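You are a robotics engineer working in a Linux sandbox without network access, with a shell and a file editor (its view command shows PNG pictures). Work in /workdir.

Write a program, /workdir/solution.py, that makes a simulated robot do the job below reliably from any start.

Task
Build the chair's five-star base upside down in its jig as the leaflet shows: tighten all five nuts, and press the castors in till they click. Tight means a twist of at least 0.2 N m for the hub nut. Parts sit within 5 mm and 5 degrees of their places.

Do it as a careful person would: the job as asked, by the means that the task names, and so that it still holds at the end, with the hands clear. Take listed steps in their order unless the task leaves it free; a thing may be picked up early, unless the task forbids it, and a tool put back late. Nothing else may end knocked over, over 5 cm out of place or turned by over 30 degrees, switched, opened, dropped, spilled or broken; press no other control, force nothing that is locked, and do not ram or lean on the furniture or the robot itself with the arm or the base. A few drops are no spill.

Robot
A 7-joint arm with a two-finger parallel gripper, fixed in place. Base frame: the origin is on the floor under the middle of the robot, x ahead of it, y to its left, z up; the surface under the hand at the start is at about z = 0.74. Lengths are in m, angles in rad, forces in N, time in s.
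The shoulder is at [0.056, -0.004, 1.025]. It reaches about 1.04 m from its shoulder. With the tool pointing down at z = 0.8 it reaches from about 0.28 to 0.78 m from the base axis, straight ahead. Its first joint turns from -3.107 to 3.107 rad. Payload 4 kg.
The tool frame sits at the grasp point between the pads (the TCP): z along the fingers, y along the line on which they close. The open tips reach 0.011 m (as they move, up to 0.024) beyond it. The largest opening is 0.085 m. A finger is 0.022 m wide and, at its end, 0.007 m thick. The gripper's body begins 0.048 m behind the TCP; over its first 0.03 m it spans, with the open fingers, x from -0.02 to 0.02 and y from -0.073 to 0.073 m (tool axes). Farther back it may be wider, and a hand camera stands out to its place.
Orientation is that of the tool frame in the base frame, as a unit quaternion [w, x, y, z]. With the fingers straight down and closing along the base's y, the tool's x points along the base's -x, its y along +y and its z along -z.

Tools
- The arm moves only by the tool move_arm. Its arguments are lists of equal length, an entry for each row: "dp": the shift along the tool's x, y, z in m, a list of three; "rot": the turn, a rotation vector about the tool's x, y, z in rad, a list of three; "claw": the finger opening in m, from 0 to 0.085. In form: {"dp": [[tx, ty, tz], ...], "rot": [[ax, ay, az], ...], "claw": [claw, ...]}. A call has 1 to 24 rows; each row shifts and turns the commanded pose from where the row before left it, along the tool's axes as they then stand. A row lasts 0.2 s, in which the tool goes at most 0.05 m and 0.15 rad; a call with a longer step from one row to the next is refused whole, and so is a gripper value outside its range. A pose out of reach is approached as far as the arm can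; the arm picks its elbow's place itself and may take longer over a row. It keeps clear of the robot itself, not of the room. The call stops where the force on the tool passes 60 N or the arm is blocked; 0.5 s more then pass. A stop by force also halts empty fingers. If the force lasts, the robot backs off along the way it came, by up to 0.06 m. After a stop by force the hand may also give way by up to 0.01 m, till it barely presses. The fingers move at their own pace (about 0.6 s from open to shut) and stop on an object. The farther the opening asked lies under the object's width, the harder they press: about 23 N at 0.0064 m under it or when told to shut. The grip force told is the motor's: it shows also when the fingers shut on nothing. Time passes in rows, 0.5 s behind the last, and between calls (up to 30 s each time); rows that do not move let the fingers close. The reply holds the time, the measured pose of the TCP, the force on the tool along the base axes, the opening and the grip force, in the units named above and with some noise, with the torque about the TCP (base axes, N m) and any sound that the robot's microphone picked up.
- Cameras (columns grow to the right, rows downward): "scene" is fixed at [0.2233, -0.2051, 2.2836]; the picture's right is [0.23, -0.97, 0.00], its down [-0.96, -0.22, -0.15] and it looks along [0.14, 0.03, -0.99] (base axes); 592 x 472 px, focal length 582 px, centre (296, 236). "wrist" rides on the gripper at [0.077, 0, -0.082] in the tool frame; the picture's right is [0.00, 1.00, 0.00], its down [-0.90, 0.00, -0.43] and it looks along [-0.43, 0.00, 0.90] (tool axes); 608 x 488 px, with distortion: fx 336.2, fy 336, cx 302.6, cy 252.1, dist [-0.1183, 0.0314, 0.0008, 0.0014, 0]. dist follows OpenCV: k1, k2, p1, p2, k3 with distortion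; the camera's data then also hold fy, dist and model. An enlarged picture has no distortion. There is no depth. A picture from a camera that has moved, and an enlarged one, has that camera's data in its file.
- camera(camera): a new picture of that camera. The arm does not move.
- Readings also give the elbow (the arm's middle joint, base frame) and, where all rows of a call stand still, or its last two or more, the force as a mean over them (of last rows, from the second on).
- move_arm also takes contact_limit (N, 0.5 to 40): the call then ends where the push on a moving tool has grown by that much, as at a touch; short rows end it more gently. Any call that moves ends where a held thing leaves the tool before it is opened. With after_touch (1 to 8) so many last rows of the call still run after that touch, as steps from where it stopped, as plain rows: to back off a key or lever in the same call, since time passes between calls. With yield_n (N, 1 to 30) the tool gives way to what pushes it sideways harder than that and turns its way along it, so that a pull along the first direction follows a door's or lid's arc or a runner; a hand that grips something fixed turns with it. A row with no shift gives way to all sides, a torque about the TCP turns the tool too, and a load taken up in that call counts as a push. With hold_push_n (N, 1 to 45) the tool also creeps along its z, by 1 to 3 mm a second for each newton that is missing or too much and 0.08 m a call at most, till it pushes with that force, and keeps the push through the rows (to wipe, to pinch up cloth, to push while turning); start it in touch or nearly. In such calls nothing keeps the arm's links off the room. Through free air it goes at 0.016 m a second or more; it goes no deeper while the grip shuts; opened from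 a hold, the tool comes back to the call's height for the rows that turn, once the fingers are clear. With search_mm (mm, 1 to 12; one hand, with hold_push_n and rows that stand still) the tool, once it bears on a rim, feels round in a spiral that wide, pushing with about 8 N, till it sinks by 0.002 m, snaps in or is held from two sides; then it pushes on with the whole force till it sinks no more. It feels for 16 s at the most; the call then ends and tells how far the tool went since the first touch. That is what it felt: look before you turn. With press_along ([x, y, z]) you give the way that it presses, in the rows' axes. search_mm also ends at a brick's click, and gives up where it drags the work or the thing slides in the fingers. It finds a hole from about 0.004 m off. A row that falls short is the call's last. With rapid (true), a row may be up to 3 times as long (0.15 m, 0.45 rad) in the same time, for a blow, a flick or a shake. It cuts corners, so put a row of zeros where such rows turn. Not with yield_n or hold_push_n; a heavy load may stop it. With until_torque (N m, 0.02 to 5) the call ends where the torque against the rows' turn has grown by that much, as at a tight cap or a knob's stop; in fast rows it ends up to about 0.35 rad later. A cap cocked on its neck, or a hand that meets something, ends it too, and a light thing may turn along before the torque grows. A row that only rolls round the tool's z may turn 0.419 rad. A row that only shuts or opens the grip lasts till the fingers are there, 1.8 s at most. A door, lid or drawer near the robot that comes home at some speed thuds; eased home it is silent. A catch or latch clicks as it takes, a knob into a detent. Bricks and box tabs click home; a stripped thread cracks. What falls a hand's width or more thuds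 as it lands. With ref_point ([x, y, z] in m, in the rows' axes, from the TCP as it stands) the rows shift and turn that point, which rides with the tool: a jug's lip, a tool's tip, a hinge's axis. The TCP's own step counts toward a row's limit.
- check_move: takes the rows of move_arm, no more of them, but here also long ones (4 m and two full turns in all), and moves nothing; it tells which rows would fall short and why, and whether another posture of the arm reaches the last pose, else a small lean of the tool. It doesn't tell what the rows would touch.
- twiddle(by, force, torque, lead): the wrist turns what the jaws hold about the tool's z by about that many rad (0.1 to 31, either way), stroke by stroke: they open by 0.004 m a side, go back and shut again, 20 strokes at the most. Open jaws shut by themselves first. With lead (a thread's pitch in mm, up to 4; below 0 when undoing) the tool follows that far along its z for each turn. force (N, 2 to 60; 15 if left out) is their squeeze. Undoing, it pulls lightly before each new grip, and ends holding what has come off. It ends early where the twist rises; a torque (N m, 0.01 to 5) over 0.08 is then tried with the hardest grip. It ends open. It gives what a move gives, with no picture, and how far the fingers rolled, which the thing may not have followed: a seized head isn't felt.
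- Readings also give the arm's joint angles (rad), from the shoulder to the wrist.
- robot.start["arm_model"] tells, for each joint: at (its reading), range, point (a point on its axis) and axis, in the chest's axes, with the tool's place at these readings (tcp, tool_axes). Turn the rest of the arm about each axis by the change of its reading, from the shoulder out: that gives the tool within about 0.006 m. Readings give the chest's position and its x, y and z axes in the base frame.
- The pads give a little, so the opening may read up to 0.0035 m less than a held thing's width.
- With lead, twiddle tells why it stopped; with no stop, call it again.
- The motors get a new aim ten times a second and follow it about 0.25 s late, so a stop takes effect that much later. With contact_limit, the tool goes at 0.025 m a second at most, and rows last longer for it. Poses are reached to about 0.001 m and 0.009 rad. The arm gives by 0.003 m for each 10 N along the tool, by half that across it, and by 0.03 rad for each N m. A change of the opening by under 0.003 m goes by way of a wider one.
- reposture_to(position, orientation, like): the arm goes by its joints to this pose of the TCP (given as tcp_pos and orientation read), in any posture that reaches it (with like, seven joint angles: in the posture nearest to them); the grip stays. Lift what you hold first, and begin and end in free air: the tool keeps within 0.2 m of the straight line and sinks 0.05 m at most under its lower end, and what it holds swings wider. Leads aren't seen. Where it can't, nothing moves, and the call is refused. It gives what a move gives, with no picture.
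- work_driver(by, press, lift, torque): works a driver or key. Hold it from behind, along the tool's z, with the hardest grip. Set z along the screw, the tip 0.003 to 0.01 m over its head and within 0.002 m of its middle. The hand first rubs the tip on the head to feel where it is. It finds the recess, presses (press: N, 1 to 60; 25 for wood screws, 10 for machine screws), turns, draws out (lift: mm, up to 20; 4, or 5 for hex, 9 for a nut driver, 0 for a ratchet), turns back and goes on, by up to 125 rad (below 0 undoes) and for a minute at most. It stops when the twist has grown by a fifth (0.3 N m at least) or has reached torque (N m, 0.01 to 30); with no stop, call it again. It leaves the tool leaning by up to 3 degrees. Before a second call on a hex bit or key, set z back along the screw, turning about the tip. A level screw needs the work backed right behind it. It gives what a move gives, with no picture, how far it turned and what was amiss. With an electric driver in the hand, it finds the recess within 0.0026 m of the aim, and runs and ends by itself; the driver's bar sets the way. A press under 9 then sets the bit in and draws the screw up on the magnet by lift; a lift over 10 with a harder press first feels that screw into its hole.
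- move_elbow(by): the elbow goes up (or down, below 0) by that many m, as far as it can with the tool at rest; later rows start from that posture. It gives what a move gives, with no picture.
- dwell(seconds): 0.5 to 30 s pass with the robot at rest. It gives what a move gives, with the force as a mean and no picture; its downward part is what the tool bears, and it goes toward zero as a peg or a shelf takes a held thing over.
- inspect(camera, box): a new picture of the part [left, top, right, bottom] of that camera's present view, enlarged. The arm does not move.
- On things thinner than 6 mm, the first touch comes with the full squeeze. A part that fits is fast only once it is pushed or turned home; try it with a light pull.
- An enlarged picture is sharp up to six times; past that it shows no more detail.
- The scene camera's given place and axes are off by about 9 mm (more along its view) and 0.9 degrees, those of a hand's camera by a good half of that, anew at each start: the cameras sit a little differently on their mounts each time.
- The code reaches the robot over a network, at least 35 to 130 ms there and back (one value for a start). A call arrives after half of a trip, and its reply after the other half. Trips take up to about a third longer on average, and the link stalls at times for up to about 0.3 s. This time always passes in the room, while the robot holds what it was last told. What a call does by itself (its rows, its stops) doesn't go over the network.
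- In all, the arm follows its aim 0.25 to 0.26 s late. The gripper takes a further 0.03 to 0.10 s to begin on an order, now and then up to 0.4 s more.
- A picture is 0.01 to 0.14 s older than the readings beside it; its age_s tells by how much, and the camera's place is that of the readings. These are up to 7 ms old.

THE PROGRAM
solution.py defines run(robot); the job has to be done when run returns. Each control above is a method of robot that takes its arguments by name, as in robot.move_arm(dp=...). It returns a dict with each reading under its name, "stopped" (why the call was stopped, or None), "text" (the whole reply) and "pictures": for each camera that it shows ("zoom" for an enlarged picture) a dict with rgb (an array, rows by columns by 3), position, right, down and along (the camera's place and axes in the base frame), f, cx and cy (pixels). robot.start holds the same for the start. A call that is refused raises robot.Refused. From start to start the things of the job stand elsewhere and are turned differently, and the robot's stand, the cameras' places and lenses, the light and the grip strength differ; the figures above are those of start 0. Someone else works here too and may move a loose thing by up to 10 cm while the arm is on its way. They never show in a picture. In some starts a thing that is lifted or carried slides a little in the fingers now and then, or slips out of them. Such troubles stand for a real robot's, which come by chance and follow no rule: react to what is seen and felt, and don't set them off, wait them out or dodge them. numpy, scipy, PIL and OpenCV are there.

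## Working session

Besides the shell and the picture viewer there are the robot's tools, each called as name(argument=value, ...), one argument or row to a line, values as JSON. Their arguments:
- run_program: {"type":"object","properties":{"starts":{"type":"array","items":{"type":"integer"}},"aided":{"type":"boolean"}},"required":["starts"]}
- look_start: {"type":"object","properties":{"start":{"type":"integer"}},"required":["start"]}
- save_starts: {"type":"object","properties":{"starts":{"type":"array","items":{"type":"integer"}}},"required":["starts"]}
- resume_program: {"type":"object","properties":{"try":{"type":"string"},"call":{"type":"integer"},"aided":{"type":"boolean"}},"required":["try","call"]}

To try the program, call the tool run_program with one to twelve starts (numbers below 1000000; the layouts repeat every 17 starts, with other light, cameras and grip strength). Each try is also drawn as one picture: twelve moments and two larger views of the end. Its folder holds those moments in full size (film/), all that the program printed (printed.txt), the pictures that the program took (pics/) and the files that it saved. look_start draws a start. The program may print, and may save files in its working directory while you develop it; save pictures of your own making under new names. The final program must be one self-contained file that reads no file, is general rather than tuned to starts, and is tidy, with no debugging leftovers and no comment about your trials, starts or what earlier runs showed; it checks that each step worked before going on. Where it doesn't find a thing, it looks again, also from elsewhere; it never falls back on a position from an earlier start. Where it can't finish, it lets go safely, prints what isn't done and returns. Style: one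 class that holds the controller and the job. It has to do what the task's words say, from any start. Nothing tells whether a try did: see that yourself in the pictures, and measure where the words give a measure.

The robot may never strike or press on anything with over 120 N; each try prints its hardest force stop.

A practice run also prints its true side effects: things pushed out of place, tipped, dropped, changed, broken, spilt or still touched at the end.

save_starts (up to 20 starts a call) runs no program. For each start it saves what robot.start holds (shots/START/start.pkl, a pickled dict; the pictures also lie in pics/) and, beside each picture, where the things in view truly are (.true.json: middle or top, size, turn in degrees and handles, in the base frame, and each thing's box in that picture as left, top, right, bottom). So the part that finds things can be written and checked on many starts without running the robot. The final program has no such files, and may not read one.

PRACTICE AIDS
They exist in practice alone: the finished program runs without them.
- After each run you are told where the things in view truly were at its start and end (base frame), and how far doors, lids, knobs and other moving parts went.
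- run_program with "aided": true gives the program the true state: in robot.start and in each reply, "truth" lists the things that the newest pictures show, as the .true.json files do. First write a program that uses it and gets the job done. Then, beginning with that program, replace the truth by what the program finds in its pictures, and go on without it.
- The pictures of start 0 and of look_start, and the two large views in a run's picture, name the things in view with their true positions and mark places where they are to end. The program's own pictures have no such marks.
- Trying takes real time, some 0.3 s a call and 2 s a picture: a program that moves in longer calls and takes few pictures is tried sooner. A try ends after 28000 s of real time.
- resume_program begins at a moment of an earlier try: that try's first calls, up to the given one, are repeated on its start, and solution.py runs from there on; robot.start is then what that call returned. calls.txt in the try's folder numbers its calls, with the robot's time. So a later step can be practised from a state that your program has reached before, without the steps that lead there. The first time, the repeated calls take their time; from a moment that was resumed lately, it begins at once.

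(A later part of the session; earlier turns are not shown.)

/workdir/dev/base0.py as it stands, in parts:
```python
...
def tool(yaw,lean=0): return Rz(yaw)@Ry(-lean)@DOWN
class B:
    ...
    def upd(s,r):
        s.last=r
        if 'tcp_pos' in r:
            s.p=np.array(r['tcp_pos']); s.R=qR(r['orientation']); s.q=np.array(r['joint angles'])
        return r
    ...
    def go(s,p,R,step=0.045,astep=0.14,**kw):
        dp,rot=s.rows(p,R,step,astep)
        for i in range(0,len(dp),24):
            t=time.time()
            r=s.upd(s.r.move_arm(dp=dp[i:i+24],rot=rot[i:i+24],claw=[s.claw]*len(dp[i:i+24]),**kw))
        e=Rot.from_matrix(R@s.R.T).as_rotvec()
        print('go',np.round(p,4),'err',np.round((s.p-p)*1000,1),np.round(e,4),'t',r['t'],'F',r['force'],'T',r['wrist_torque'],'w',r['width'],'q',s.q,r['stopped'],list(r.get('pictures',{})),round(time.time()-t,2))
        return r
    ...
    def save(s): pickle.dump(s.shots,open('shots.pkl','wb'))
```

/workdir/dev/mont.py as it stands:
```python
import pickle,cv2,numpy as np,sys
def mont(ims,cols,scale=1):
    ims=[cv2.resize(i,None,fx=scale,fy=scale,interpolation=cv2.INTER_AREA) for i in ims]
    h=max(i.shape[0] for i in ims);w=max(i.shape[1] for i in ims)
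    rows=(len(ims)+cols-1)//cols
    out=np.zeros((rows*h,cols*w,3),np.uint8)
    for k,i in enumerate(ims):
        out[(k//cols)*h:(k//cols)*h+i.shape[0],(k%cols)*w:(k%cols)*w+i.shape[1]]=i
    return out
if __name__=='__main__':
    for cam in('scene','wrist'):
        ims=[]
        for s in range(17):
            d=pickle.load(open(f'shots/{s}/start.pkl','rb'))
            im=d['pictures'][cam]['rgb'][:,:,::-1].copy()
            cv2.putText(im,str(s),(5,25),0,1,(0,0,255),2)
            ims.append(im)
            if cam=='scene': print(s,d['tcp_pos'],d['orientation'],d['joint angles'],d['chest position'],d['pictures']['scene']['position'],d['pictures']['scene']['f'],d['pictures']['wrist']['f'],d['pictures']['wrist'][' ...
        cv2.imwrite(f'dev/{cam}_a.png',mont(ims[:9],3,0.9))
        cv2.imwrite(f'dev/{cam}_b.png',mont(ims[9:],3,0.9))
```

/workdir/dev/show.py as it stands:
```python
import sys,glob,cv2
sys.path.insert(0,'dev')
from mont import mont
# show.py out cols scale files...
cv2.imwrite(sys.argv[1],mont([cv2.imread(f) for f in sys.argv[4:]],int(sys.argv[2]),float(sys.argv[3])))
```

View /workdir/dev/v.png

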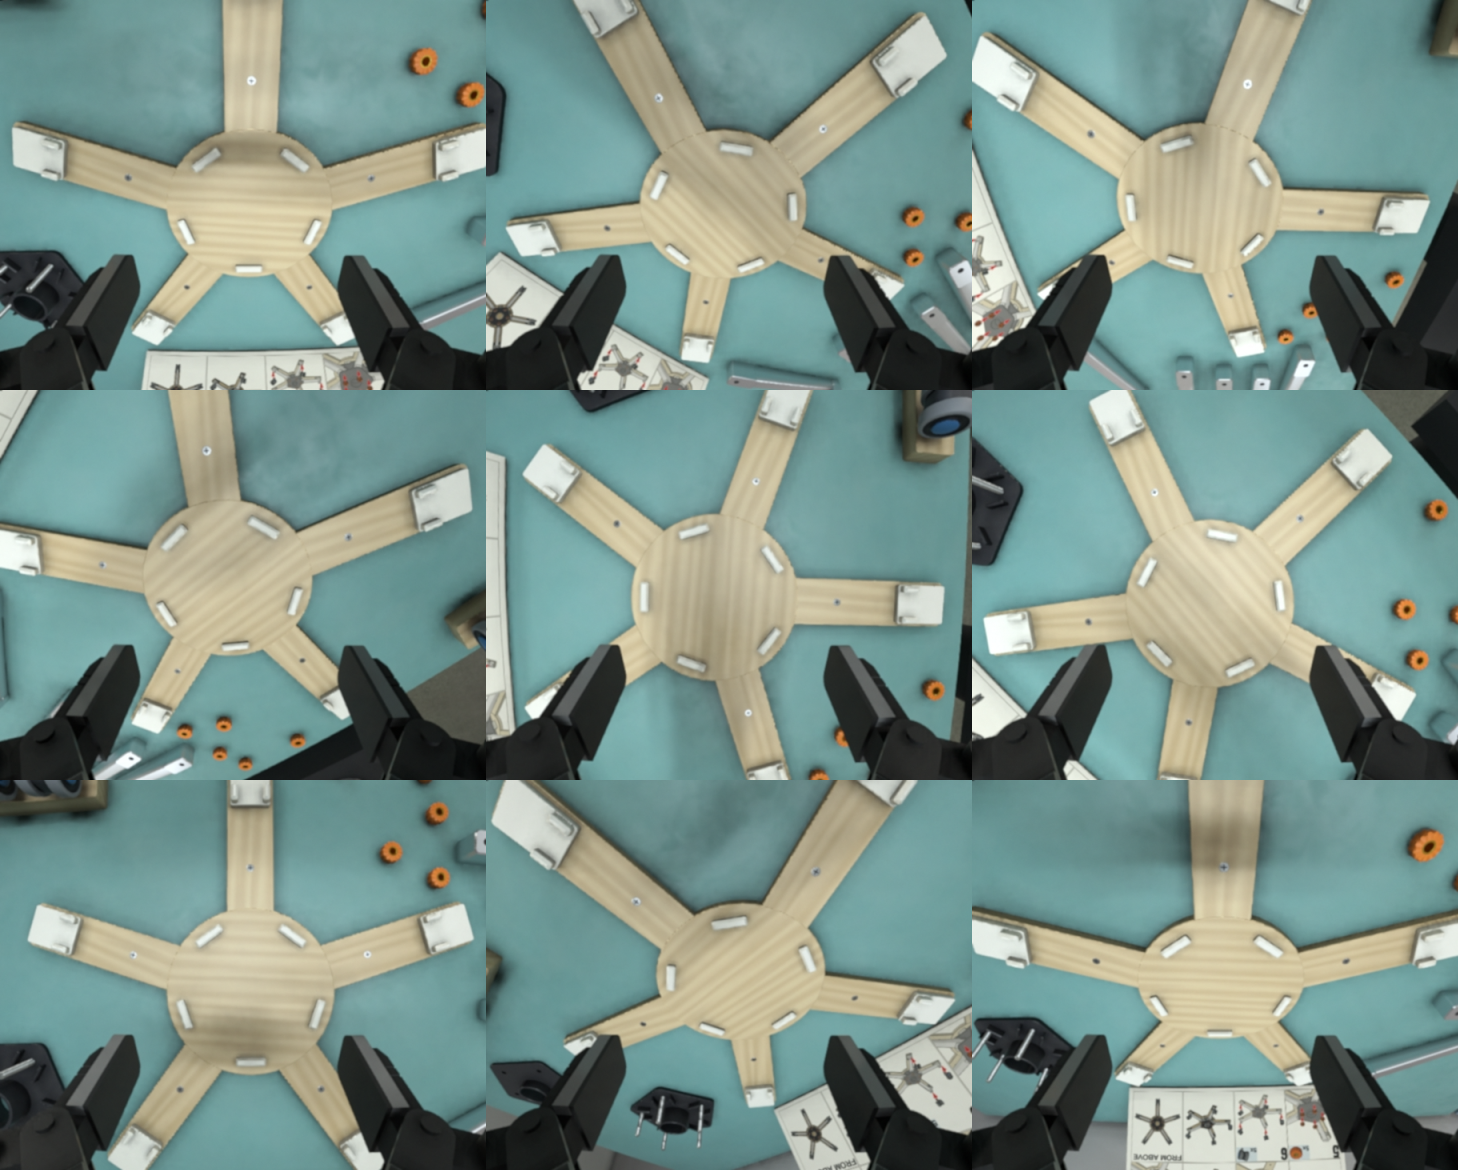

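```bash
cd /workdir; python3 dev/show.py dev/v.png 2 1 runs/003_start0/pics/029_wrist.png runs/003_start0/pics/03*zoom.png; python3 -c "
import cv2;i=cv2.imread('dev/v.png');cv2.imwrite('dev/v.png',i[::-1,::-1])"
```

```text
(no output)
```

View /workdir/dev/v.png

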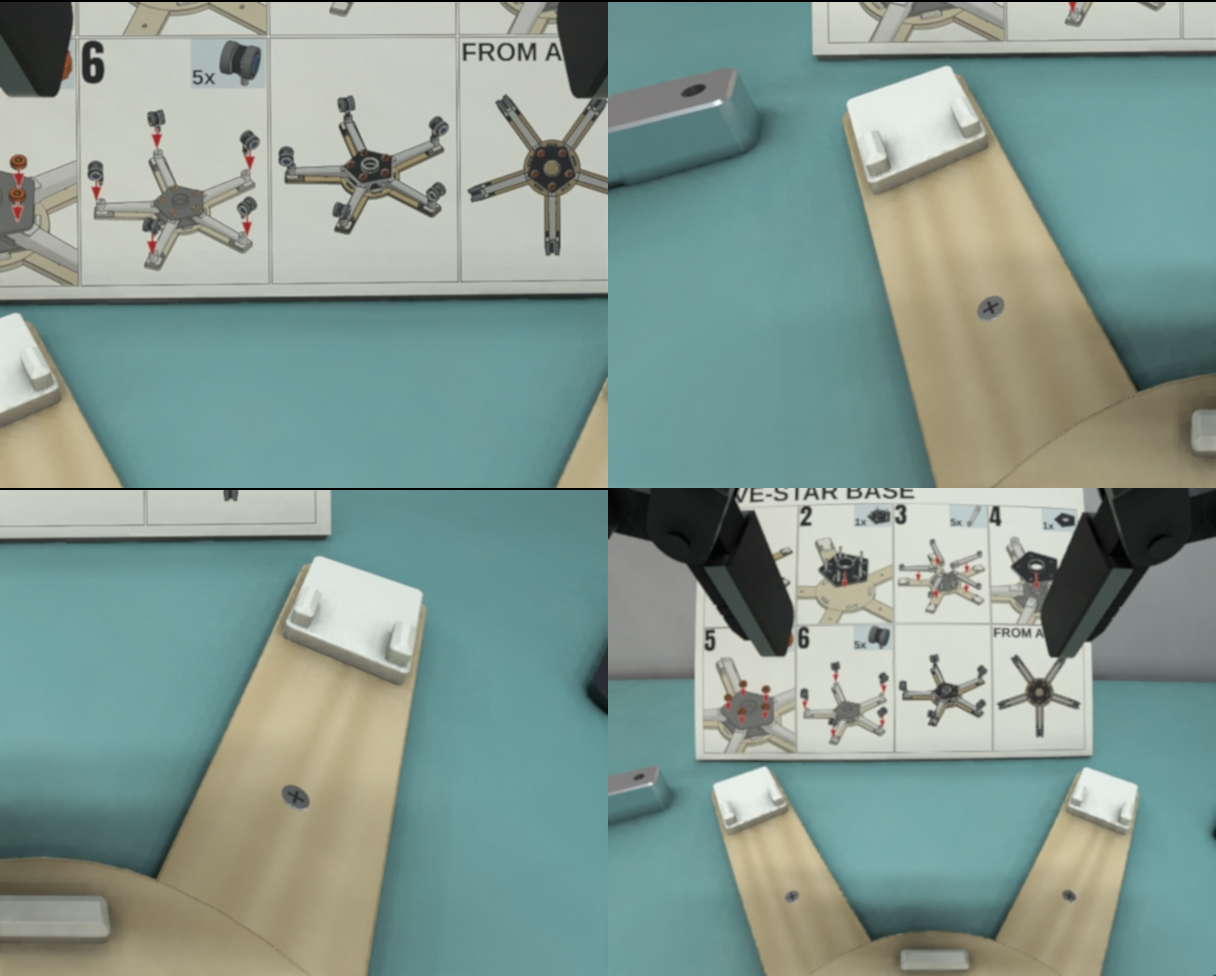

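```bash
cd /workdir; cat >> dev/base0.py <<'EOF'
class Kin:
    def __init__(s,start):
        m=start['arm_model']; s.at=np.array(m['at']); s.rng=np.array(m['range'])
        s.pt=np.array(m['point'])+start['chest position']; s.ax=np.array(m['axis']); s.ax/=np.linalg.norm(s.ax,axis=1)[:,None]
        s.tcp=np.array(m['tcp'])+start['chest position']; s.R0=np.array(m['tool_axes']).T
    def fk(s,q):
        R=np.eye(3);t=np.zeros(3);A=[];P=[]
        for a,p,d in zip(s.ax,s.pt,q-s.at):
            A.append(R@a);P.append(R@p+t);r=Rot.from_rotvec(a*d).as_matrix()
            t=t+R@(p-r@p);R=R@r
        return R@s.tcp+t,R@s.R0,np.array(A),np.array(P)
    def ik(s,p,R):
        best=None
        for q7 in(0,2,-2):
            q=np.array([0,.7,0,1.2,0,1.2,q7]);q[0]=-np.arctan2(p[1],p[0]-.06)*-1
            for it in range(60):
                x,X,A,P=s.fk(q);e=np.r_[p-x,.3*Rot.from_matrix(R@X.T).as_rotvec()]
                J=np.r_[np.cross(A,x-P).T,.3*A.T];J=np.r_[J,[[0,0,.1,0,0,0,0]]];e=np.r_[e,-.1*q[2]]
                dq=np.linalg.solve(J.T@J+1e-5*np.eye(7),J.T@e);q=np.clip(q+dq*min(1,.4/max(1e-9,abs(dq).max())),s.rng[:,0],s.rng[:,1])
            if np.linalg.norm(e[:6])<1e-3: return q
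        return None
def Rq(R):
    x,y,z,w=Rot.from_matrix(R).as_quat();return [w,x,y,z]
def jump(b,p,R):
    q=b.k.ik(np.array(p),R)
    if q is None: print('no ik',p);return False
    t=time.time()
    try: r=b.upd(b.r.reposture_to(position=list(map(float,p)),orientation=Rq(R),like=q.tolist()))
    except b.r.Refused as e: print('refused',e);return False
    print('jump',np.round(p,3),'err',np.round((b.p-p)*1000,1),np.round(Rot.from_matrix(R@b.R.T).as_rotvec(),4),'t',r['t'],'q',b.q,'like',q.round(2),r['stopped'],round(time.time()-t,2))
    return True
def zoomshot(b,tag,box):
    r=b.r.inspect(camera='wrist',box=box)
    z=dict(r['pictures']['zoom']); z.update(tag=tag,p=b.p.copy(),R=b.R.copy(),q=b.q.copy(),truth=r.get('truth'));b.shots.append(z)
def view(b,tag,pt,dist,yaw,lean,half=(150,120),up=0.12):
    R=tool(yaw,lean);ray=R@(np.array([-0.43,0,0.903])+up*np.array([.903,0,.43]))
    p=np.array(pt)-ray*dist-R@np.array([0.077,0,-0.082])
    if np.linalg.norm(p-b.p)>.2: b.go([b.p[0],b.p[1],max(b.p[2],0.93)],b.R)
    if not jump(b,p,R): return
    cy=252-336*up
    zoomshot(b,tag,[int(303-half[0]),int(max(0,cy-half[1])),int(303+half[0]),int(cy+half[1])])
EOF
cat dev/base0.py > solution.py; cat >> solution.py <<'EOF'
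def run(robot):
    b=B(robot);b.k=Kin(robot.start);pi=np.pi
    print(b.k.fk(b.q)[:2])
    J=[0.56,-0.16,0.755]
    for k,(yaw,lean) in enumerate([(pi,-.3),(pi/2,0),(-pi/2,0),(0.9,-.2),(-1.2,-.3),(pi,0.1),(2.2,-.6)]):
        view(b,'jig',J,0.27,yaw,lean,(230,184),0.15)
    for yaw,lean in[(pi,-.4),(pi/2,0),(-pi/2,0),(2.4,.3)]:
        view(b,'pad',[0.32,-0.16,0.76],0.2,yaw,lean,(76,61))
    for yaw,lean in[(pi-.6,-.7),(pi-.6,-1.0),(pi-1.4,-.8),(pi+.2,-.8),(-.3,.55)]:
        view(b,'hub',[0.717,-0.482,0.765],0.25,yaw,lean)
    for yaw,lean in[(pi-.9,-.45),(pi-.9,-.9),(pi-1.8,-.6),(-.4,.5)]:
        view(b,'plate',[0.473,-0.608,0.75],0.25,yaw,lean)
    for yaw,lean in[(pi,-.44),(pi/2,0.2),(-pi/2,0.3),(pi,0.4),(0.3,0.4),(pi/2,-.44)]:
        view(b,'castor',[0.33,-0.367,0.80],0.25,yaw,lean,(100,80))
    for yaw,lean in[(pi,-.44),(pi,0.3),(pi/2,0.),(-pi/2,0),(0.4,0.35)]:
        view(b,'leg',[0.397,0.238,0.76],0.26,yaw,lean,(175,140))
    for yaw,lean in[(pi,-.44),(pi,0.3),(pi/2,0.)]:
        view(b,'nut',[0.401,0.026,0.75],0.2,yaw,lean,(51,41))
    jump(b,[0.55,-0.16,0.9],tool(pi))
    p0=b.p.copy();R0=b.R.copy();c=np.zeros(3)
    for d in [[0,0,0],[0,0,0],[.001,0,0],[.001,0,0],[.001,0,0],[-.001,0,0],[-.001,0,0],[-.001,0,0],[0,.0005,0],[0,.0005,0],[0,.0005,0],[0,-.0005,0],[0,-.0005,0],[0,-.0005,0],[0,0,.002],[0,0,.002],[0,0,.01],[0,0,.01],[0,0,.01],[0,0,-.034]]:
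        r=b.upd(robot.move_arm(dp=[d],rot=[[0,0,0]],claw=[.085]));c+=R0@d
        print(d,np.round((b.p-p0-c)*1000,1),r['orientation'],r['t'])
    b.save()
EOF
```

```text
(no output)
```

run_program(
  starts=[0],
  aided=true,
)

```text
start 0: the program ran to its end; ended at 270 s after 94 calls; force stops 0; side effects: none; picture: runs/004_start0/film.png
truly, at the start (base frame, m): base hub middle [0.717, -0.482, 0.769], turned -51.0 degrees; clamp plate middle [0.473, -0.608, 0.751], turned -92.0 degrees; chair leg middle [0.397, 0.238, 0.759], turned 87.0 degrees; chair leg middle [0.457, 0.294, 0.759], turned 92.0 degrees; chair leg middle [0.522, 0.296, 0.759], turned 93.0 degrees; chair leg middle [0.597, 0.274, 0.759], turned 92.0 degrees; chair leg middle [0.738, 0.19, 0.759], turned 117.0 degrees; hub nut middle [0.282, -0.036, 0.747], turned -74.0 degrees; twin castor middle [0.33, -0.367, 0.791], turned -5.0 degrees; hub nut middle [0.431, 0.09, 0.747], turned -83.0 degrees; twin castor middle [0.33, -0.445, 0.791], turned 0.0 degrees; hub nut middle [0.292, 0.078, 0.747], turned -107.0 degrees; twin castor middle [0.33, -0.523, 0.791], turned 5.0 degrees; hub nut middle [0.401, 0.026, 0.747], turned -83.0 degrees; twin castor middle [0.33, -0.607, 0.791], turned -5.0 degrees; hub nut middle [0.346, 0.09, 0.747], turned -101.0 degrees
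truly, at the end (base frame, m): base hub middle [0.717, -0.482, 0.769], turned -51.0 degrees; clamp plate middle [0.473, -0.608, 0.751], turned -92.0 degrees; chair leg middle [0.397, 0.238, 0.759], turned 87.0 degrees; chair leg middle [0.457, 0.294, 0.759], turned 92.0 degrees; chair leg middle [0.522, 0.296, 0.759], turned 93.0 degrees; chair leg middle [0.597, 0.274, 0.759], turned 92.0 degrees; chair leg middle [0.738, 0.19, 0.759], turned 117.0 degrees; hub nut middle [0.282, -0.036, 0.747], turned -74.0 degrees; twin castor middle [0.33, -0.367, 0.791], turned -5.0 degrees; hub nut middle [0.431, 0.09, 0.747], turned -83.0 degrees; twin castor middle [0.33, -0.445, 0.791], turned 0.0 degrees; twin castor middle [0.33, -0.523, 0.791], turned 5.0 degrees; hub nut middle [0.401, 0.026, 0.747], turned -83.0 degrees; twin castor middle [0.33, -0.607, 0.791], turned -5.0 degrees; hub nut middle [0.346, 0.09, 0.747], turned -101.0 degrees; twin castor middle [0.33, -0.685, 0.791], turned 0.0 degrees
 [ 0.62  0.38  0.    1.79 -0.    0.96  0.95] None 3.96
jump [0.339 0.213 0.914] err [-0.4  0.1  0.1] [-0.0004 -0.0013 -0.0009] t 230.7 q [ 0.686  0.108 -0.072  2.323  0.328  0.4    2.501] like [ 0.75  0.11 -0.    2.32  0.31  0.4   2.52] None 2.36
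go [0.3384 0.2135 0.93  ] err [-0.3  0.2  0.1] [-0.0019 -0.0004 -0.0003] t 231.6 F [0.3, 0.3, -0.6] T [0.03, 0.0, -0.02] w 0.0851 q [ 0.67   0.072 -0.089  2.292  0.279  0.466  2.553] None [] 0.52
no ik [0.34314166 0.026      0.84314805]
go [0.3381 0.2137 0.9301] err [0.  0.1 0.2] [0.0019 0.0004 0.0003] t 232.6 F [0.5, -0.3, -0.4] T [0.02, 0.0, -0.01] w 0.0851 q [ 0.67   0.072 -0.089  2.29   0.279  0.468  2.553] None [] 0.52
jump [0.421 0.026 0.858] err [-0.3 -0.6  0.3] [-0.004   0.0029  0.0006] t 240.9 q [ 0.065  0.579  0.021  1.78  -0.033  1.079 -0.026] like [ 0.05  0.58  0.    1.78 -0.02  1.08 -0.04] None 3.78
jump [0.401 0.039 0.859] err [ 0.5 -0.3 -0.1] [ 0.0014 -0.0014 -0.0028] t 246.5 q [ 0.129  0.37   0.026  2.115 -0.014  0.66  -1.662] like [ 0.11  0.37 -0.    2.12 -0.    0.66 -1.68] None 3.25
jump [ 0.55 -0.16  0.9 ] err [-0.2 -0.2 -0.2] [-0.    -0.004  0.004] t 253.2 q [-0.321  0.621 -0.003  1.477  0.003  1.049  0.312] like [-0.32  0.62 -0.    1.48 -0.    1.04  0.32] None 3.68
[0, 0, 0] [0.1 0.1 0.4] [0.0, 1.0, -0.002, -0.002] 254.0
[0, 0, 0] [0.1 0.1 0.3] [0.0, 1.0, -0.002, -0.002] 254.9
[0.001, 0, 0] [0.4 0.5 0.5] [0.0, 1.0, -0.002, -0.002] 255.7
[0.001, 0, 0] [0.1 0.8 0. ] [0.0, 1.0, -0.002, -0.002] 256.5
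[0.001, 0, 0] [0.1 1.  0.2] [0.0, 1.0, -0.002, -0.002] 257.4
[-0.001, 0, 0] [0.  0.7 0.2] [0.0, 1.0, -0.002, -0.002] 258.2
[-0.001, 0, 0] [0.3 0.2 0.1] [0.0, 1.0, -0.002, -0.002] 259.1
[-0.001, 0, 0] [0.1 0.2 0.3] [0.0, 1.0, -0.002, -0.001] 259.9
[0, 0.0005, 0] [0.1 0.8 0.3] [0.0, 1.0, -0.002, -0.002] 260.8
[0, 0.0005, 0] [0.5 0.2 0.1] [0.0, 1.0, -0.002, -0.002] 261.6
[0, 0.0005, 0] [ 0.2  0.6 -0.9] [0.0, 1.0, -0.002, -0.002] 262.4
[0, -0.0005, 0] [ 0.2  0.1 -0.9] [0.0, 1.0, -0.002, -0.002] 263.2
[0, -0.0005, 0] [ 0.2 -0.4 -0.8] [0.0, 1.0, -0.002, -0.002] 264.1
[0, -0.0005, 0] [ 0.2 -0.9 -0.9] [0.0, 1.0, -0.002, -0.002] 265.0
[0, 0, 0.002] [ 0.3  0.3 -0.8] [0.0, 1.0, -0.002, -0.002] 265.8
[0, 0, 0.002] [ 0.1  0.2 -0.3] [0.0, 1.0, -0.002, -0.002] 266.6
[0, 0, 0.01] [-0.5  0.2 -0.4] [0.0, 1.0, -0.002, -0.002] 267.6
[0, 0, 0.01] [-0.   0.3 -0.2] [0.0, 1.0, -0.002, -0.002] 268.5
[0, 0, 0.01] [ 0.2 -1.  -0. ] [0.0, 1.0, -0.002, -0.002] 269.3
[0, 0, -0.034] [-0.9 -0.5  1.4] [0.0, 1.0, -0.002, -0.001] 270.1
```

```bash
cd /workdir; grep -v ^go runs/004_start0/printed.txt | head -42 | cut -c1-200; python3 - <<'EOF'
import pickle,cv2,sys
sys.path.insert(0,'dev')
from mont import mont
S=pickle.load(open('runs/004_start0/shots.pkl','rb'))
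print([(i,s['tag']) for i,s in enumerate(S)])
def m(tags,name,cols=3,sc=0.85):
    cv2.imwrite(name,mont([s['rgb'][:,:,::-1] for s in S if s['tag'] in tags],cols,sc))
m(['hub','plate'],'dev/v1.png');m(['castor','nut','pad'],'dev/v2.png');m(['leg'],'dev/v3.png');
EOF
```

```text
(array([ 0.33762161, -0.31260031,  1.05720102]), array([[-9.99999756e-01, -6.06393967e-04,  3.61616652e-04],
       [-6.06543984e-04,  9.99999723e-01, -4.42558357e-04],
       [-3.61348188e-04, -4.42777585e-04, -9.99999847e-01]]))
jump [ 0.509 -0.16   0.927] err [ 0.1 -0.2  0.1] [-0.0043 -0.0009  0.0014] t 9.9 q [-0.447  0.36  -0.026  1.885 -0.197  0.635  0.565] like [-0.42  0.36 -0.    1.89 -0.21  0.63  0.58] None 3.68
jump [ 0.56  -0.163  0.934] err [-0.3 -0.2 -0.3] [ 0.0042  0.0014 -0.    ] t 16.1 q [-0.29   0.6    0.044  1.393 -0.024  1.148 -1.234] like [-0.32  0.6   0.    1.39 -0.    1.15 -1.25] None 2.37
jump [ 0.56  -0.157  0.934] err [ 0.2  0.3 -0. ] [0.0014 0.0014 0.0028] t 26.1 q [-0.295  0.597  0.021  1.396 -0.012  1.145  1.883] like [-0.31  0.6   0.    1.39 -0.    1.15  1.88] None 3.5
jump [ 0.581 -0.134  0.931] err [-0.1 -0.2 -0.3] [ 0.0009 -0.0044 -0.0027] t 38.7 q [-0.148  0.703  0.014  1.229  0.171  1.314 -2.133] like [-0.16  0.7   0.    1.23  0.18  1.31 -2.14] None 5.02
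jump [ 0.578 -0.207  0.927] err [ 0.1  0.  -0.1] [0.005  0.0021 0.0013] t 52.9 q [-0.503  0.859 -0.033  0.96  -0.169  1.546  2.44 ] like [-0.49  0.86 -0.    0.95 -0.19  1.56  2.46] None 5.38
jump [ 0.58  -0.16   0.933] err [-0.1  0.   0.4] [-0.0021  0.002  -0.0019] t 60.1 q [-0.274  0.714  0.024  1.185  0.01   1.337  0.291] like [-0.28  0.72  0.    1.18  0.03  1.34  0.28] None 4.12
jump [ 0.502 -0.08   0.904] err [ 0.1  0.6 -0. ] [ 0.0018 -0.0021 -0.0022] t 67.7 q [ 0.195  0.389  0.023  2.122  1.049  0.616 -1.995] like [ 0.18  0.39  0.    2.12  1.06  0.62 -2.  ] None 4.1
no ik [ 0.26591287 -0.16        0.85538725]
jump [ 0.32  -0.147  0.869] err [0.4 0.  0.4] [ 0.0014 -0.0042 -0.    ] t 73.3 q [-0.503  0.269  0.017  2.231 -0.003  0.646 -1.049] like [-0.52  0.27 -0.    2.23 -0.    0.64 -1.05] None 1.97
jump [ 0.32  -0.173  0.869] err [-0.4  0.3  0.1] [0.0028 0.0057 0.0028] t 83.6 q [-0.611  0.288 -0.024  2.201  0.009  0.649  2.15 ] like [-0.59  0.29 -0.    2.2  -0.    0.65  2.16] None 5.06
jump [ 0.335 -0.174  0.868] err [ 0.2 -0.  -0.5] [-0.0021 -0.0006 -0.0007] t 91.1 q [-0.597  0.503  0.016  1.892 -0.056  1.047 -0.094] like [-0.61  0.5   0.    1.89 -0.05  1.05 -0.11] None 3.58
jump [ 0.636 -0.426  0.887] err [-0.3 -0.1  0.3] [-0.0025 -0.0028  0.0023] t 96.3 q [-0.665  0.742 -0.019  1.56  -0.162  0.145  0.206] like [-0.65  0.74  0.    1.56 -0.26  0.14  0.3 ] None 2.06
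jump [ 0.61  -0.409  0.853] err [-0.   0.   0.1] [-0.0013 -0.0039  0.0016] t 99.5 q [-0.667  0.82  -0.003  1.937  0.086 -0.613 -0.031] like [-0.67  0.82 -0.    1.94  0.1  -0.62 -0.04] None 1.92
jump [ 0.698 -0.374  0.877] err [0.4 0.  0.3] [ 0.0019  0.0031 -0.0042] t 105.8 q [-0.258  0.988 -0.007  1.131  0.986  0.908 -1.737] like [-0.25  0.99 -0.    1.13  0.98  0.91 -1.73] None 3.15
jump [ 0.609 -0.504  0.877] err [-0.5 -0.4  0.1] [-0.0023 -0.0052  0.0008] t 116.8 q [-1.044  1.038 -0.035  1.014 -0.892  0.991  1.702] like [-1.03  1.04  0.    1.02 -0.93  1.    1.72] None 5.45
jump [ 0.636 -0.457  0.897] err [ 0.2  0.  -0.4] [ 0.0023  0.0029 -0.0032] t 129.6 q [-0.778  0.831 -0.01   1.236 -0.415  0.616 -2.379] like [-0.77  0.83 -0.    1.23 -0.42  0.62 -2.38] None 6.3
jump [ 0.433 -0.557  0.893] err [0.1 0.1 0.1] [-0.0064  0.0015  0.0013] t 139.1 q [-1.     0.709  0.009  1.442 -0.106  0.55   0.182] like [-1.    0.71  0.    1.45 -0.09  0.54  0.17] None 3.48
jump [ 0.398 -0.514  0.85 ] err [0.1 0.3 0.3] [ 0.     -0.0025 -0.0035] t 143.4 q [-1.061  0.717 -0.016  2.108  0.206 -0.586 -0.068] like [-1.05  0.72  0.    2.11  0.21 -0.59 -0.08] None 2.17
jump [ 0.492 -0.525  0.881] err [-0.4  0.  -0.4] [0.0015 0.0029 0.0013] t 148.7 q [-0.641  0.864  0.01   1.246  0.71   0.897 -1.573] like [-0.65  0.87 -0.    1.24  0.72  0.9  -1.57] None 2.2
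jump [ 0.401 -0.578  0.886] err [ 0.2 -0.3 -0.1] [ 0.0021 -0.0016 -0.0025] t 153.4 q [-1.204  0.771 -0.014  1.367 -0.534  0.712 -1.984] like [-1.2   0.77  0.    1.37 -0.55  0.72 -1.98] None 2.36
jump [ 0.266 -0.367  0.943] err [-0.3  0.   0.3] [ 0.0035 -0.0005  0.0028] t 167.6 q [-1.382  0.319 -0.01   1.946 -0.574  0.867  1.745] like [-1.37  0.32 -0.    1.94 -0.58  0.87  1.75] None 5.16
jump [ 0.33  -0.401  0.953] err [-0.1  0.1  0.2] [ 0.0016  0.0061 -0.0037] t 175.1 q [-1.049  0.613 -0.002  1.326 -0.103  1.374 -0.49 ] like [-1.05  0.61 -0.    1.32 -0.1   1.38 -0.5 ] None 3.35
jump [ 0.33  -0.317  0.949] err [-0.2 -0.1 -0.3] [ 0.001  -0.0024  0.0032] t 183.4 q [-0.737  0.244 -0.044  1.972  0.353  0.764  2.026] like [-0.7   0.24 -0.    1.97  0.33  0.76  2.05] None 3.46
jump [ 0.394 -0.367  0.943] err [-0.2 -0.4 -0.2] [ 0.      0.0013 -0.    ] t 188.4 q [-0.674  0.75   0.019  1.157  0.236  1.548  0.646] like [-0.68  0.75 -0.    1.15  0.25  1.55  0.64] None 2.45
jump [ 0.269 -0.386  0.943] err [ 0.4 -0.1  0. ] [-0.001   0.001   0.0008] t 194.8 q [-1.325  0.424  0.042  1.756 -0.483  1.054 -1.216] like [-1.36  0.43  0.    1.75 -0.46  1.05 -1.23] None 2.58
jump [ 0.33  -0.303  0.943] err [ 0.  -0.  -0.2] [ 0.0033  0.0041 -0.0009] t 198.9 q [-0.545  0.209  0.028  2.107  0.609  0.665 -1.452] like [-0.57  0.21  0.    2.1   0.61  0.67 -1.46] None 1.96
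jump [0.332 0.238 0.913] err [-0.   0.1 -0.3] [0.002  0.0034 0.0004] t 204.8 q [ 1.012  0.192 -0.028  2.274  0.759  0.578 -1.663] like [ 1.03  0.19  0.    2.27  0.74  0.57 -1.65] None 2.05
jump [0.452 0.238 0.917] err [ 0.4  0.  -0.6] [ 0.      0.0009 -0.    ] t 209.3 q [ 0.449  0.665 -0.01   1.382 -0.127  1.365 -0.414] like [ 0.45  0.66 -0.    1.38 -0.13  1.37 -0.41] None 1.87
jump [0.397 0.231 0.926] err [0.2 0.  0. ] [-0.0028  0.0028 -0.0028] t 215.3 q [ 0.616  0.368  0.023  1.819 -0.009  0.951 -2.157] like [ 0.6   0.37  0.    1.82 -0.    0.96 -2.17] None 2.38
jump [0.397 0.245 0.926] err [0.  0.1 0. ] [0.0014 0.0014 0.0028] t 225.1 q [ 0.602  0.386 -0.031  1.792  0.016  0.962  0.929] like [ 0.62  0.38  0.    1.79 -0.    0.96  0.95] None 3.96
jump [0.339 0.213 0.914] err [-0.4  0.1  0.1] [-0.0004 -0.0013 -0.0009] t 230.7 q [ 0.686  0.108 -0.072  2.323  0.328  0.4    2.501] like [ 0.75  0.11 -0.    2.32  0.31  0.4   2.52] None 2.36
no ik [0.34314166 0.026      0.84314805]
jump [0.421 0.026 0.858] err [-0.3 -0.6  0.3] [-0.004   0.0029  0.0006] t 240.9 q [ 0.065  0.579  0.021  1.78  -0.033  1.079 -0.026] like [ 0.05  0.58  0.    1.78 -0.02  1.08 -0.04] None 3.78
jump [0.401 0.039 0.859] err [ 0.5 -0.3 -0.1] [ 0.0014 -0.0014 -0.0028] t 246.5 q [ 0.129  0.37   0.026  2.115 -0.014  0.66  -1.662] like [ 0.11  0.37 -0.    2.12 -0.    0.66 -1.68] None 3.25
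jump [ 0.55 -0.16  0.9 ] err [-0.2 -0.2 -0.2] [-0.    -0.004  0.004] t 253.2 q [-0.321  0.621 -0.003  1.477  0.003  1.049  0.312] like [-0.32  0.62 -0.    1.48 -0.    1.04  0.32] None 3.68
[0, 0, 0] [0.1 0.1 0.4] [0.0, 1.0, -0.002, -0.002] 254.0
[0, 0, 0] [0.1 0.1 0.3] [0.0, 1.0, -0.002, -0.002] 254.9
[0.001, 0, 0] [0.4 0.5 0.5] [0.0, 1.0, -0.002, -0.002] 255.7
[0.001, 0, 0] [0.1 0.8 0. ] [0.0, 1.0, -0.002, -0.002] 256.5
[(0, 'jig'), (1, 'jig'), (2, 'jig'), (3, 'jig'), (4, 'jig'), (5, 'jig'), (6, 'jig'), (7, 'pad'), (8, 'pad'), (9, 'pad'), (10, 'hub'), (11, 'hub'), (12, 'hub'), (13, 'hub'), (14, 'hub'), (15, 'plate'), (16, 'plate'), (17, 'plate'), (18, 'plate'), (19, 'castor'), (20, 'castor'), (21, 'castor'), (22, 'castor'), (23, 'castor'), (24, 'castor'), (25, 'leg'), (26, 'leg'), (27, 'leg'), (28, 'leg'), (29, 'leg'), (30, 'nut'), (31, 'nut')]
```

View /workdir/dev/v1.png

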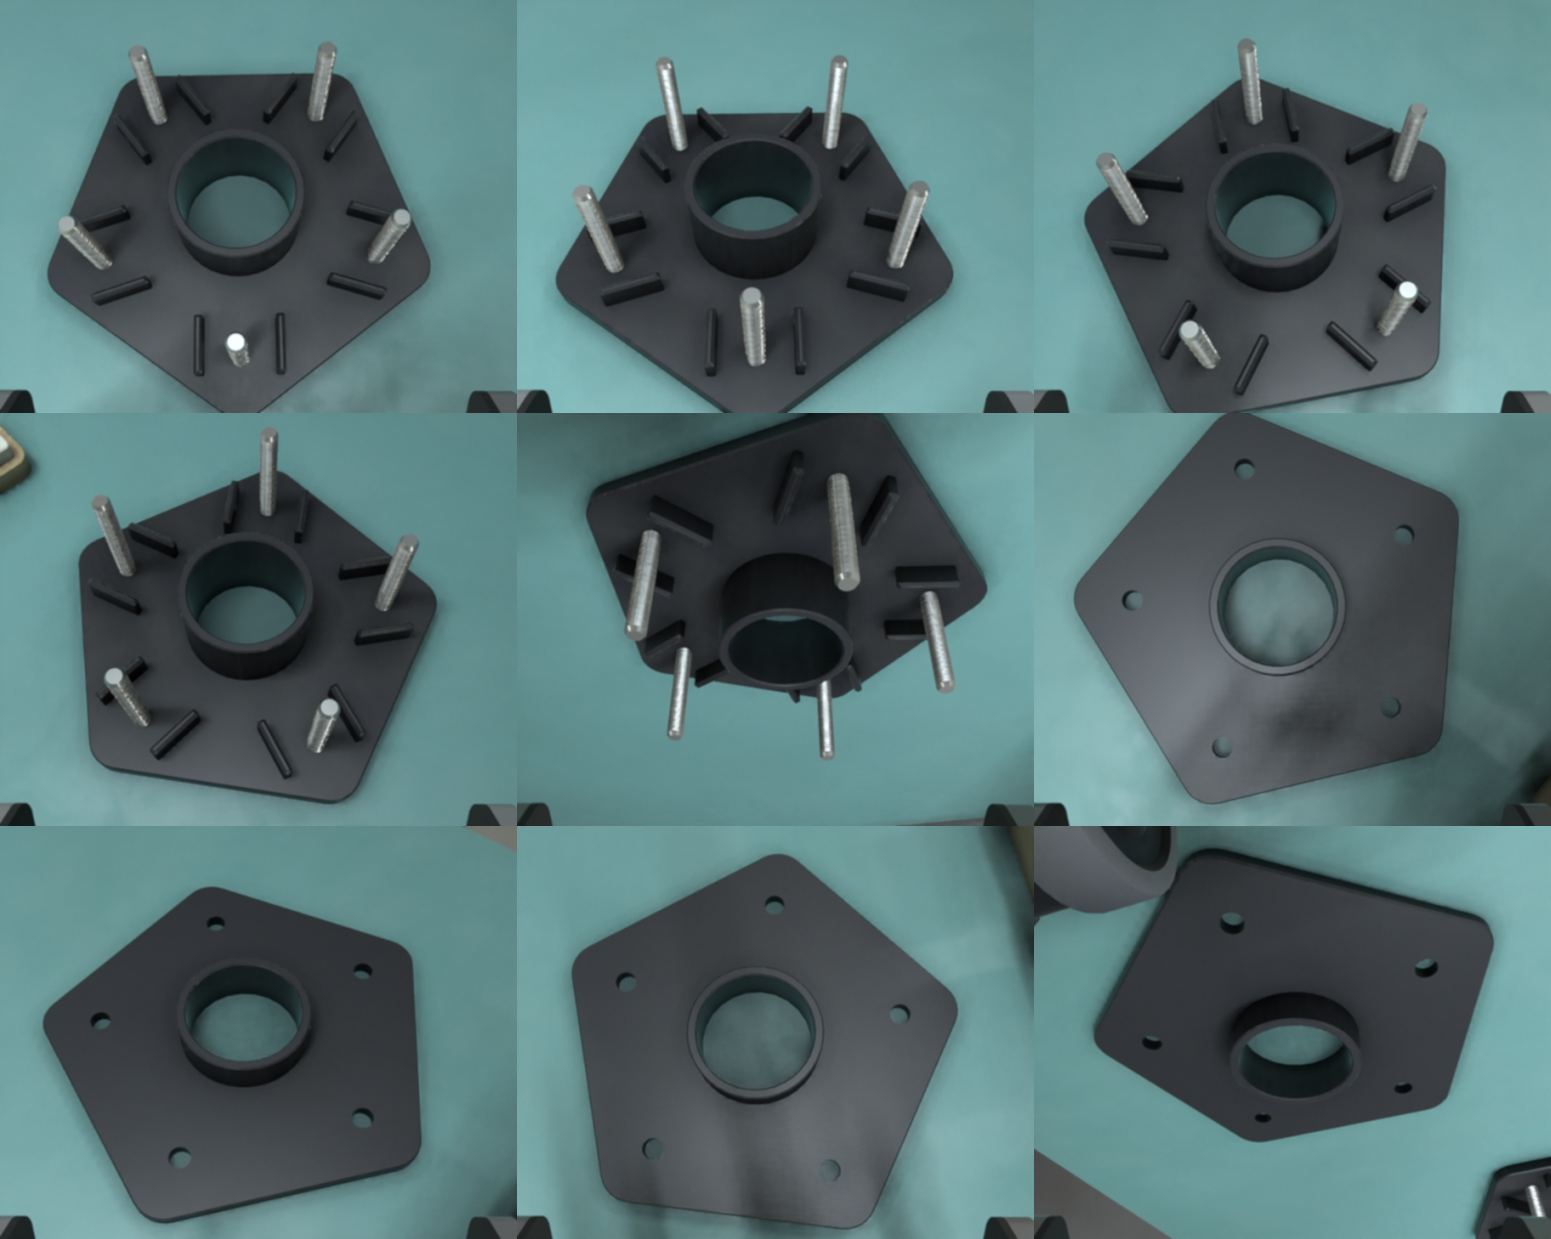

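View /workdir/dev/v2.png

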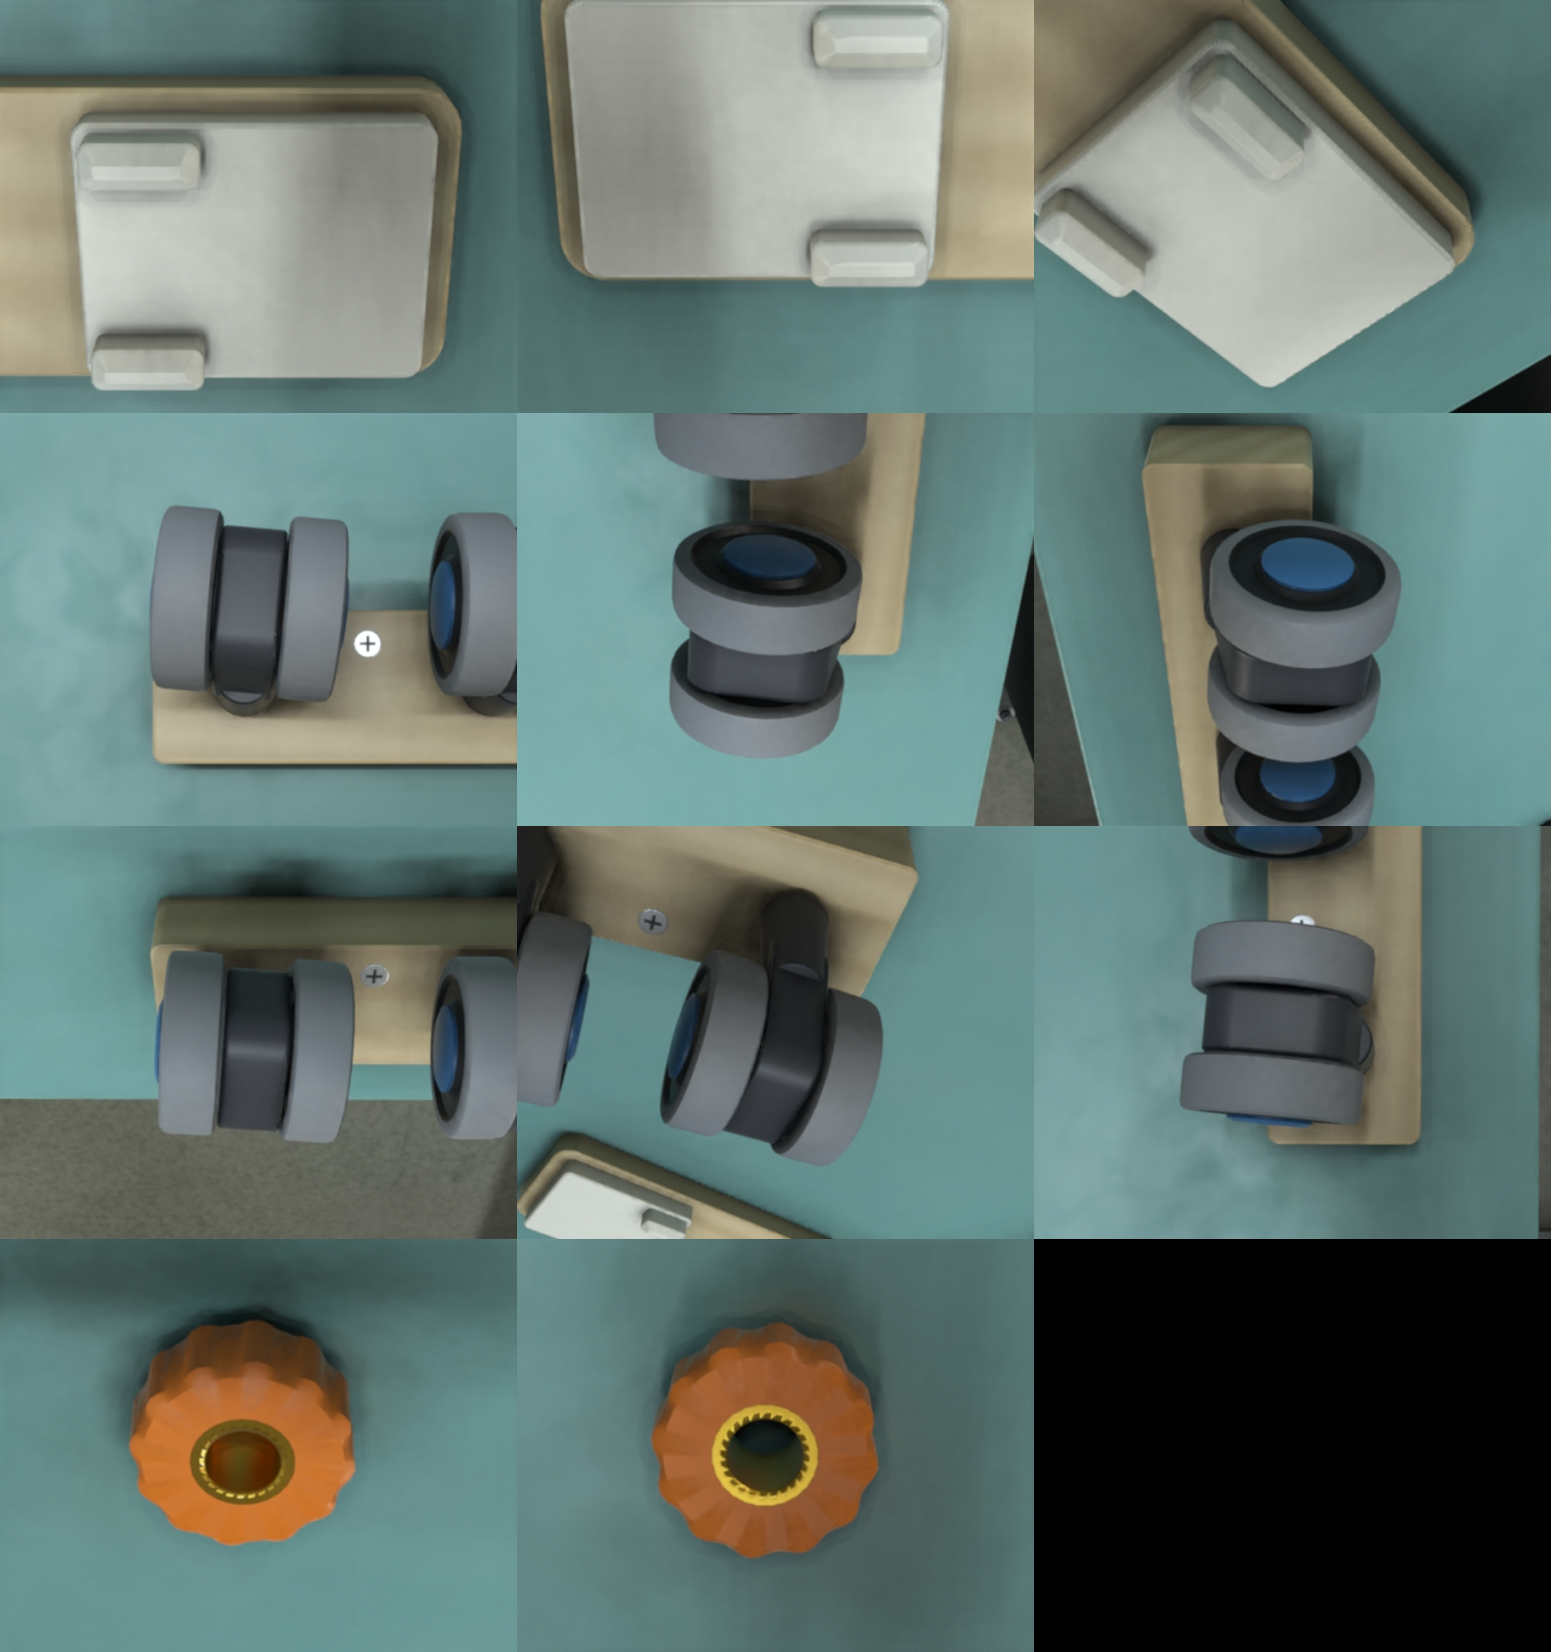

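View /workdir/dev/v3.png

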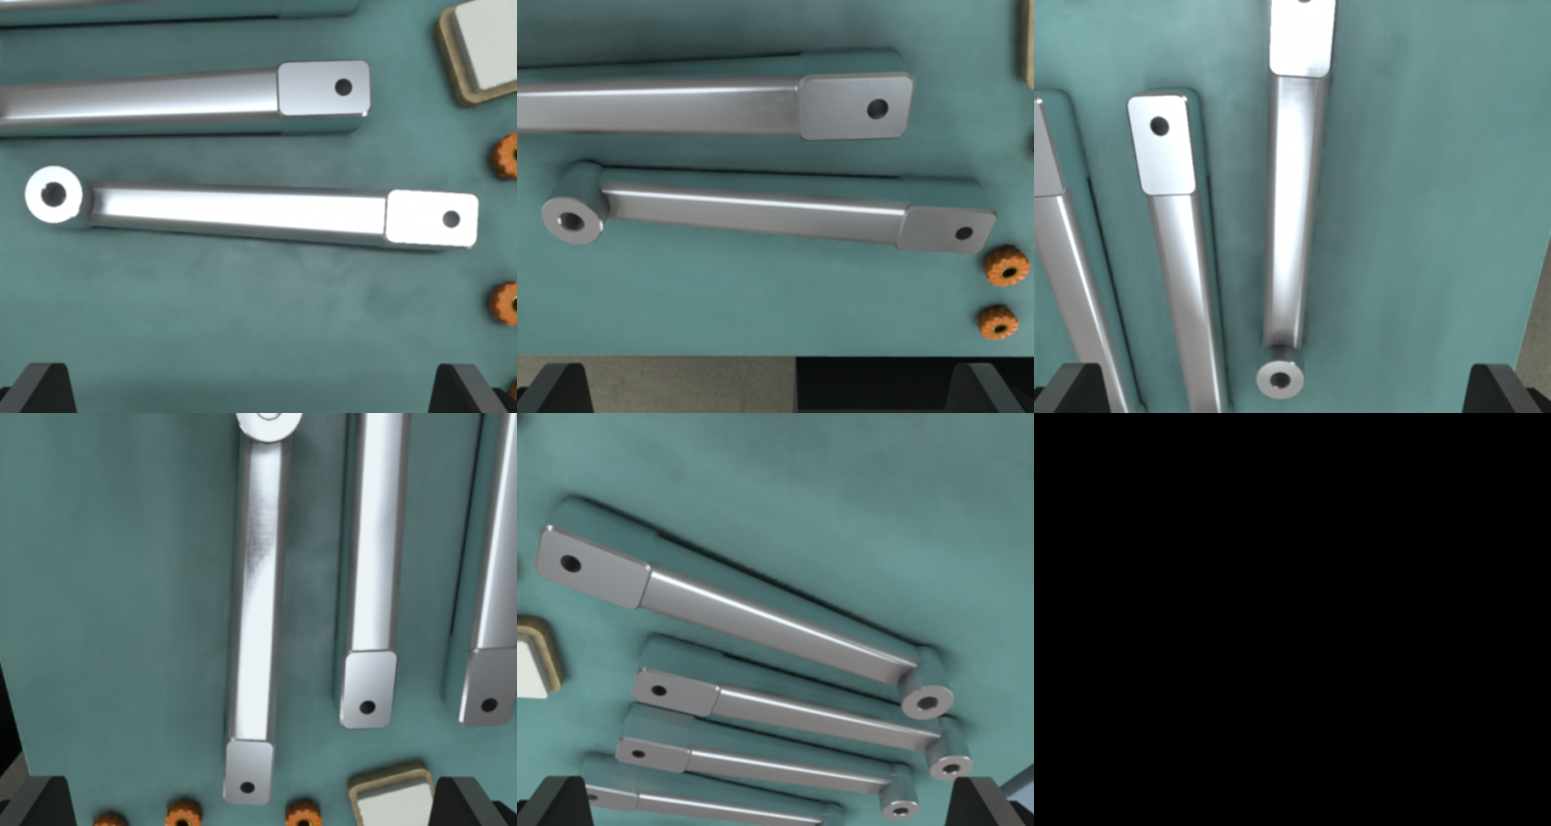

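```bash
cd /workdir; cat > dev/geo.py <<'EOF'
import pickle,cv2,numpy as np,sys
from scipy.optimize import least_squares
from scipy.spatial.transform import Rotation as Rot
from scipy import ndimage as ndi
class Cam:
    def __init__(s,d,cal=np.zeros(6)):
        s.d=d;s.rgb=d['rgb'];s.f=d['f'];s.fy=d.get('fy',d['f']);s.c=np.array([d['cx'],d['cy']]);s.dist=d.get('dist')
        R=np.array([d['right'],d['down'],d['along']]).T;u,_,v=np.linalg.svd(R);s.R0=u@v;s.p0=np.array(d['position']);s.set(cal)
    def set(s,cal): s.R=s.R0@Rot.from_rotvec(cal[:3]).as_matrix();s.p=s.p0+s.R0@cal[3:6];return s
    def proj(s,P):
        c=(np.asarray(P)-s.p)@s.R;x=c[...,0]/c[...,2];y=c[...,1]/c[...,2]
        if s.dist is not None:
            k1,k2,p1,p2,k3=s.dist;r=x*x+y*y;g=1+k1*r+k2*r*r
            x,y=x*g+2*p1*x*y+p2*(r+2*x*x),y*g+p1*(r+2*y*y)+2*p2*x*y
        return np.stack([x*s.f+s.c[0],y*s.fy+s.c[1]],-1)
    def ray(s,uv):
        uv=np.asarray(uv,float).reshape(-1,2)
        if s.dist is not None:
            n=cv2.undistortPoints(uv[:,None],np.array([[s.f,0,s.c[0]],[0,s.fy,s.c[1]],[0,0,1]]),np.array(s.dist))[:,0]
        else: n=(uv-s.c)/[s.f,s.fy]
        return np.c_[n,np.ones(len(n))]@s.R.T
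    def hit(s,uv,z):
        r=s.ray(uv);return s.p+r*((z-s.p[2])/r[:,2])[:,None]
    def ortho(s,c,half,z,res,yaw=0):
        n=int(2*half/res);g=(np.arange(n)-(n-1)/2)*res;X,Y=np.meshgrid(g,-g)
        ca,sa=np.cos(yaw),np.sin(yaw)
        uv=s.proj(np.stack([c[0]+X*ca-Y*sa,c[1]+X*sa+Y*ca,X*0+z],-1)).astype(np.float32)
        return cv2.remap(s.rgb,uv[...,0],uv[...,1],cv2.INTER_LINEAR)
EOF
cat > dev/cal0.py <<'EOF'
from geo import *
S=pickle.load(open('runs/004_start0/shots.pkl','rb'))[:7]
S3=pickle.load(open('runs/003_start0/shots.pkl','rb'))[:10]
from mont import mont
cams=[Cam(d) for d in S+S3]
cv2.imwrite('dev/v.png',mont([c.ortho([.56,-.16],.3,.752,.001)[:,:,::-1] for c in cams[:6]],3,.85))
EOF
PYTHONPATH=dev python3 dev/cal0.py
```

```text
Traceback (most recent call last):
  File "/workdir/dev/cal0.py", line 1, in <module>
    from geo import *
  File "/workdir/dev/geo.py", line 1, in <module>
    import pickle,cv2,numpy as np,sys
ModuleNotFoundError: No module named 'cv2'
```

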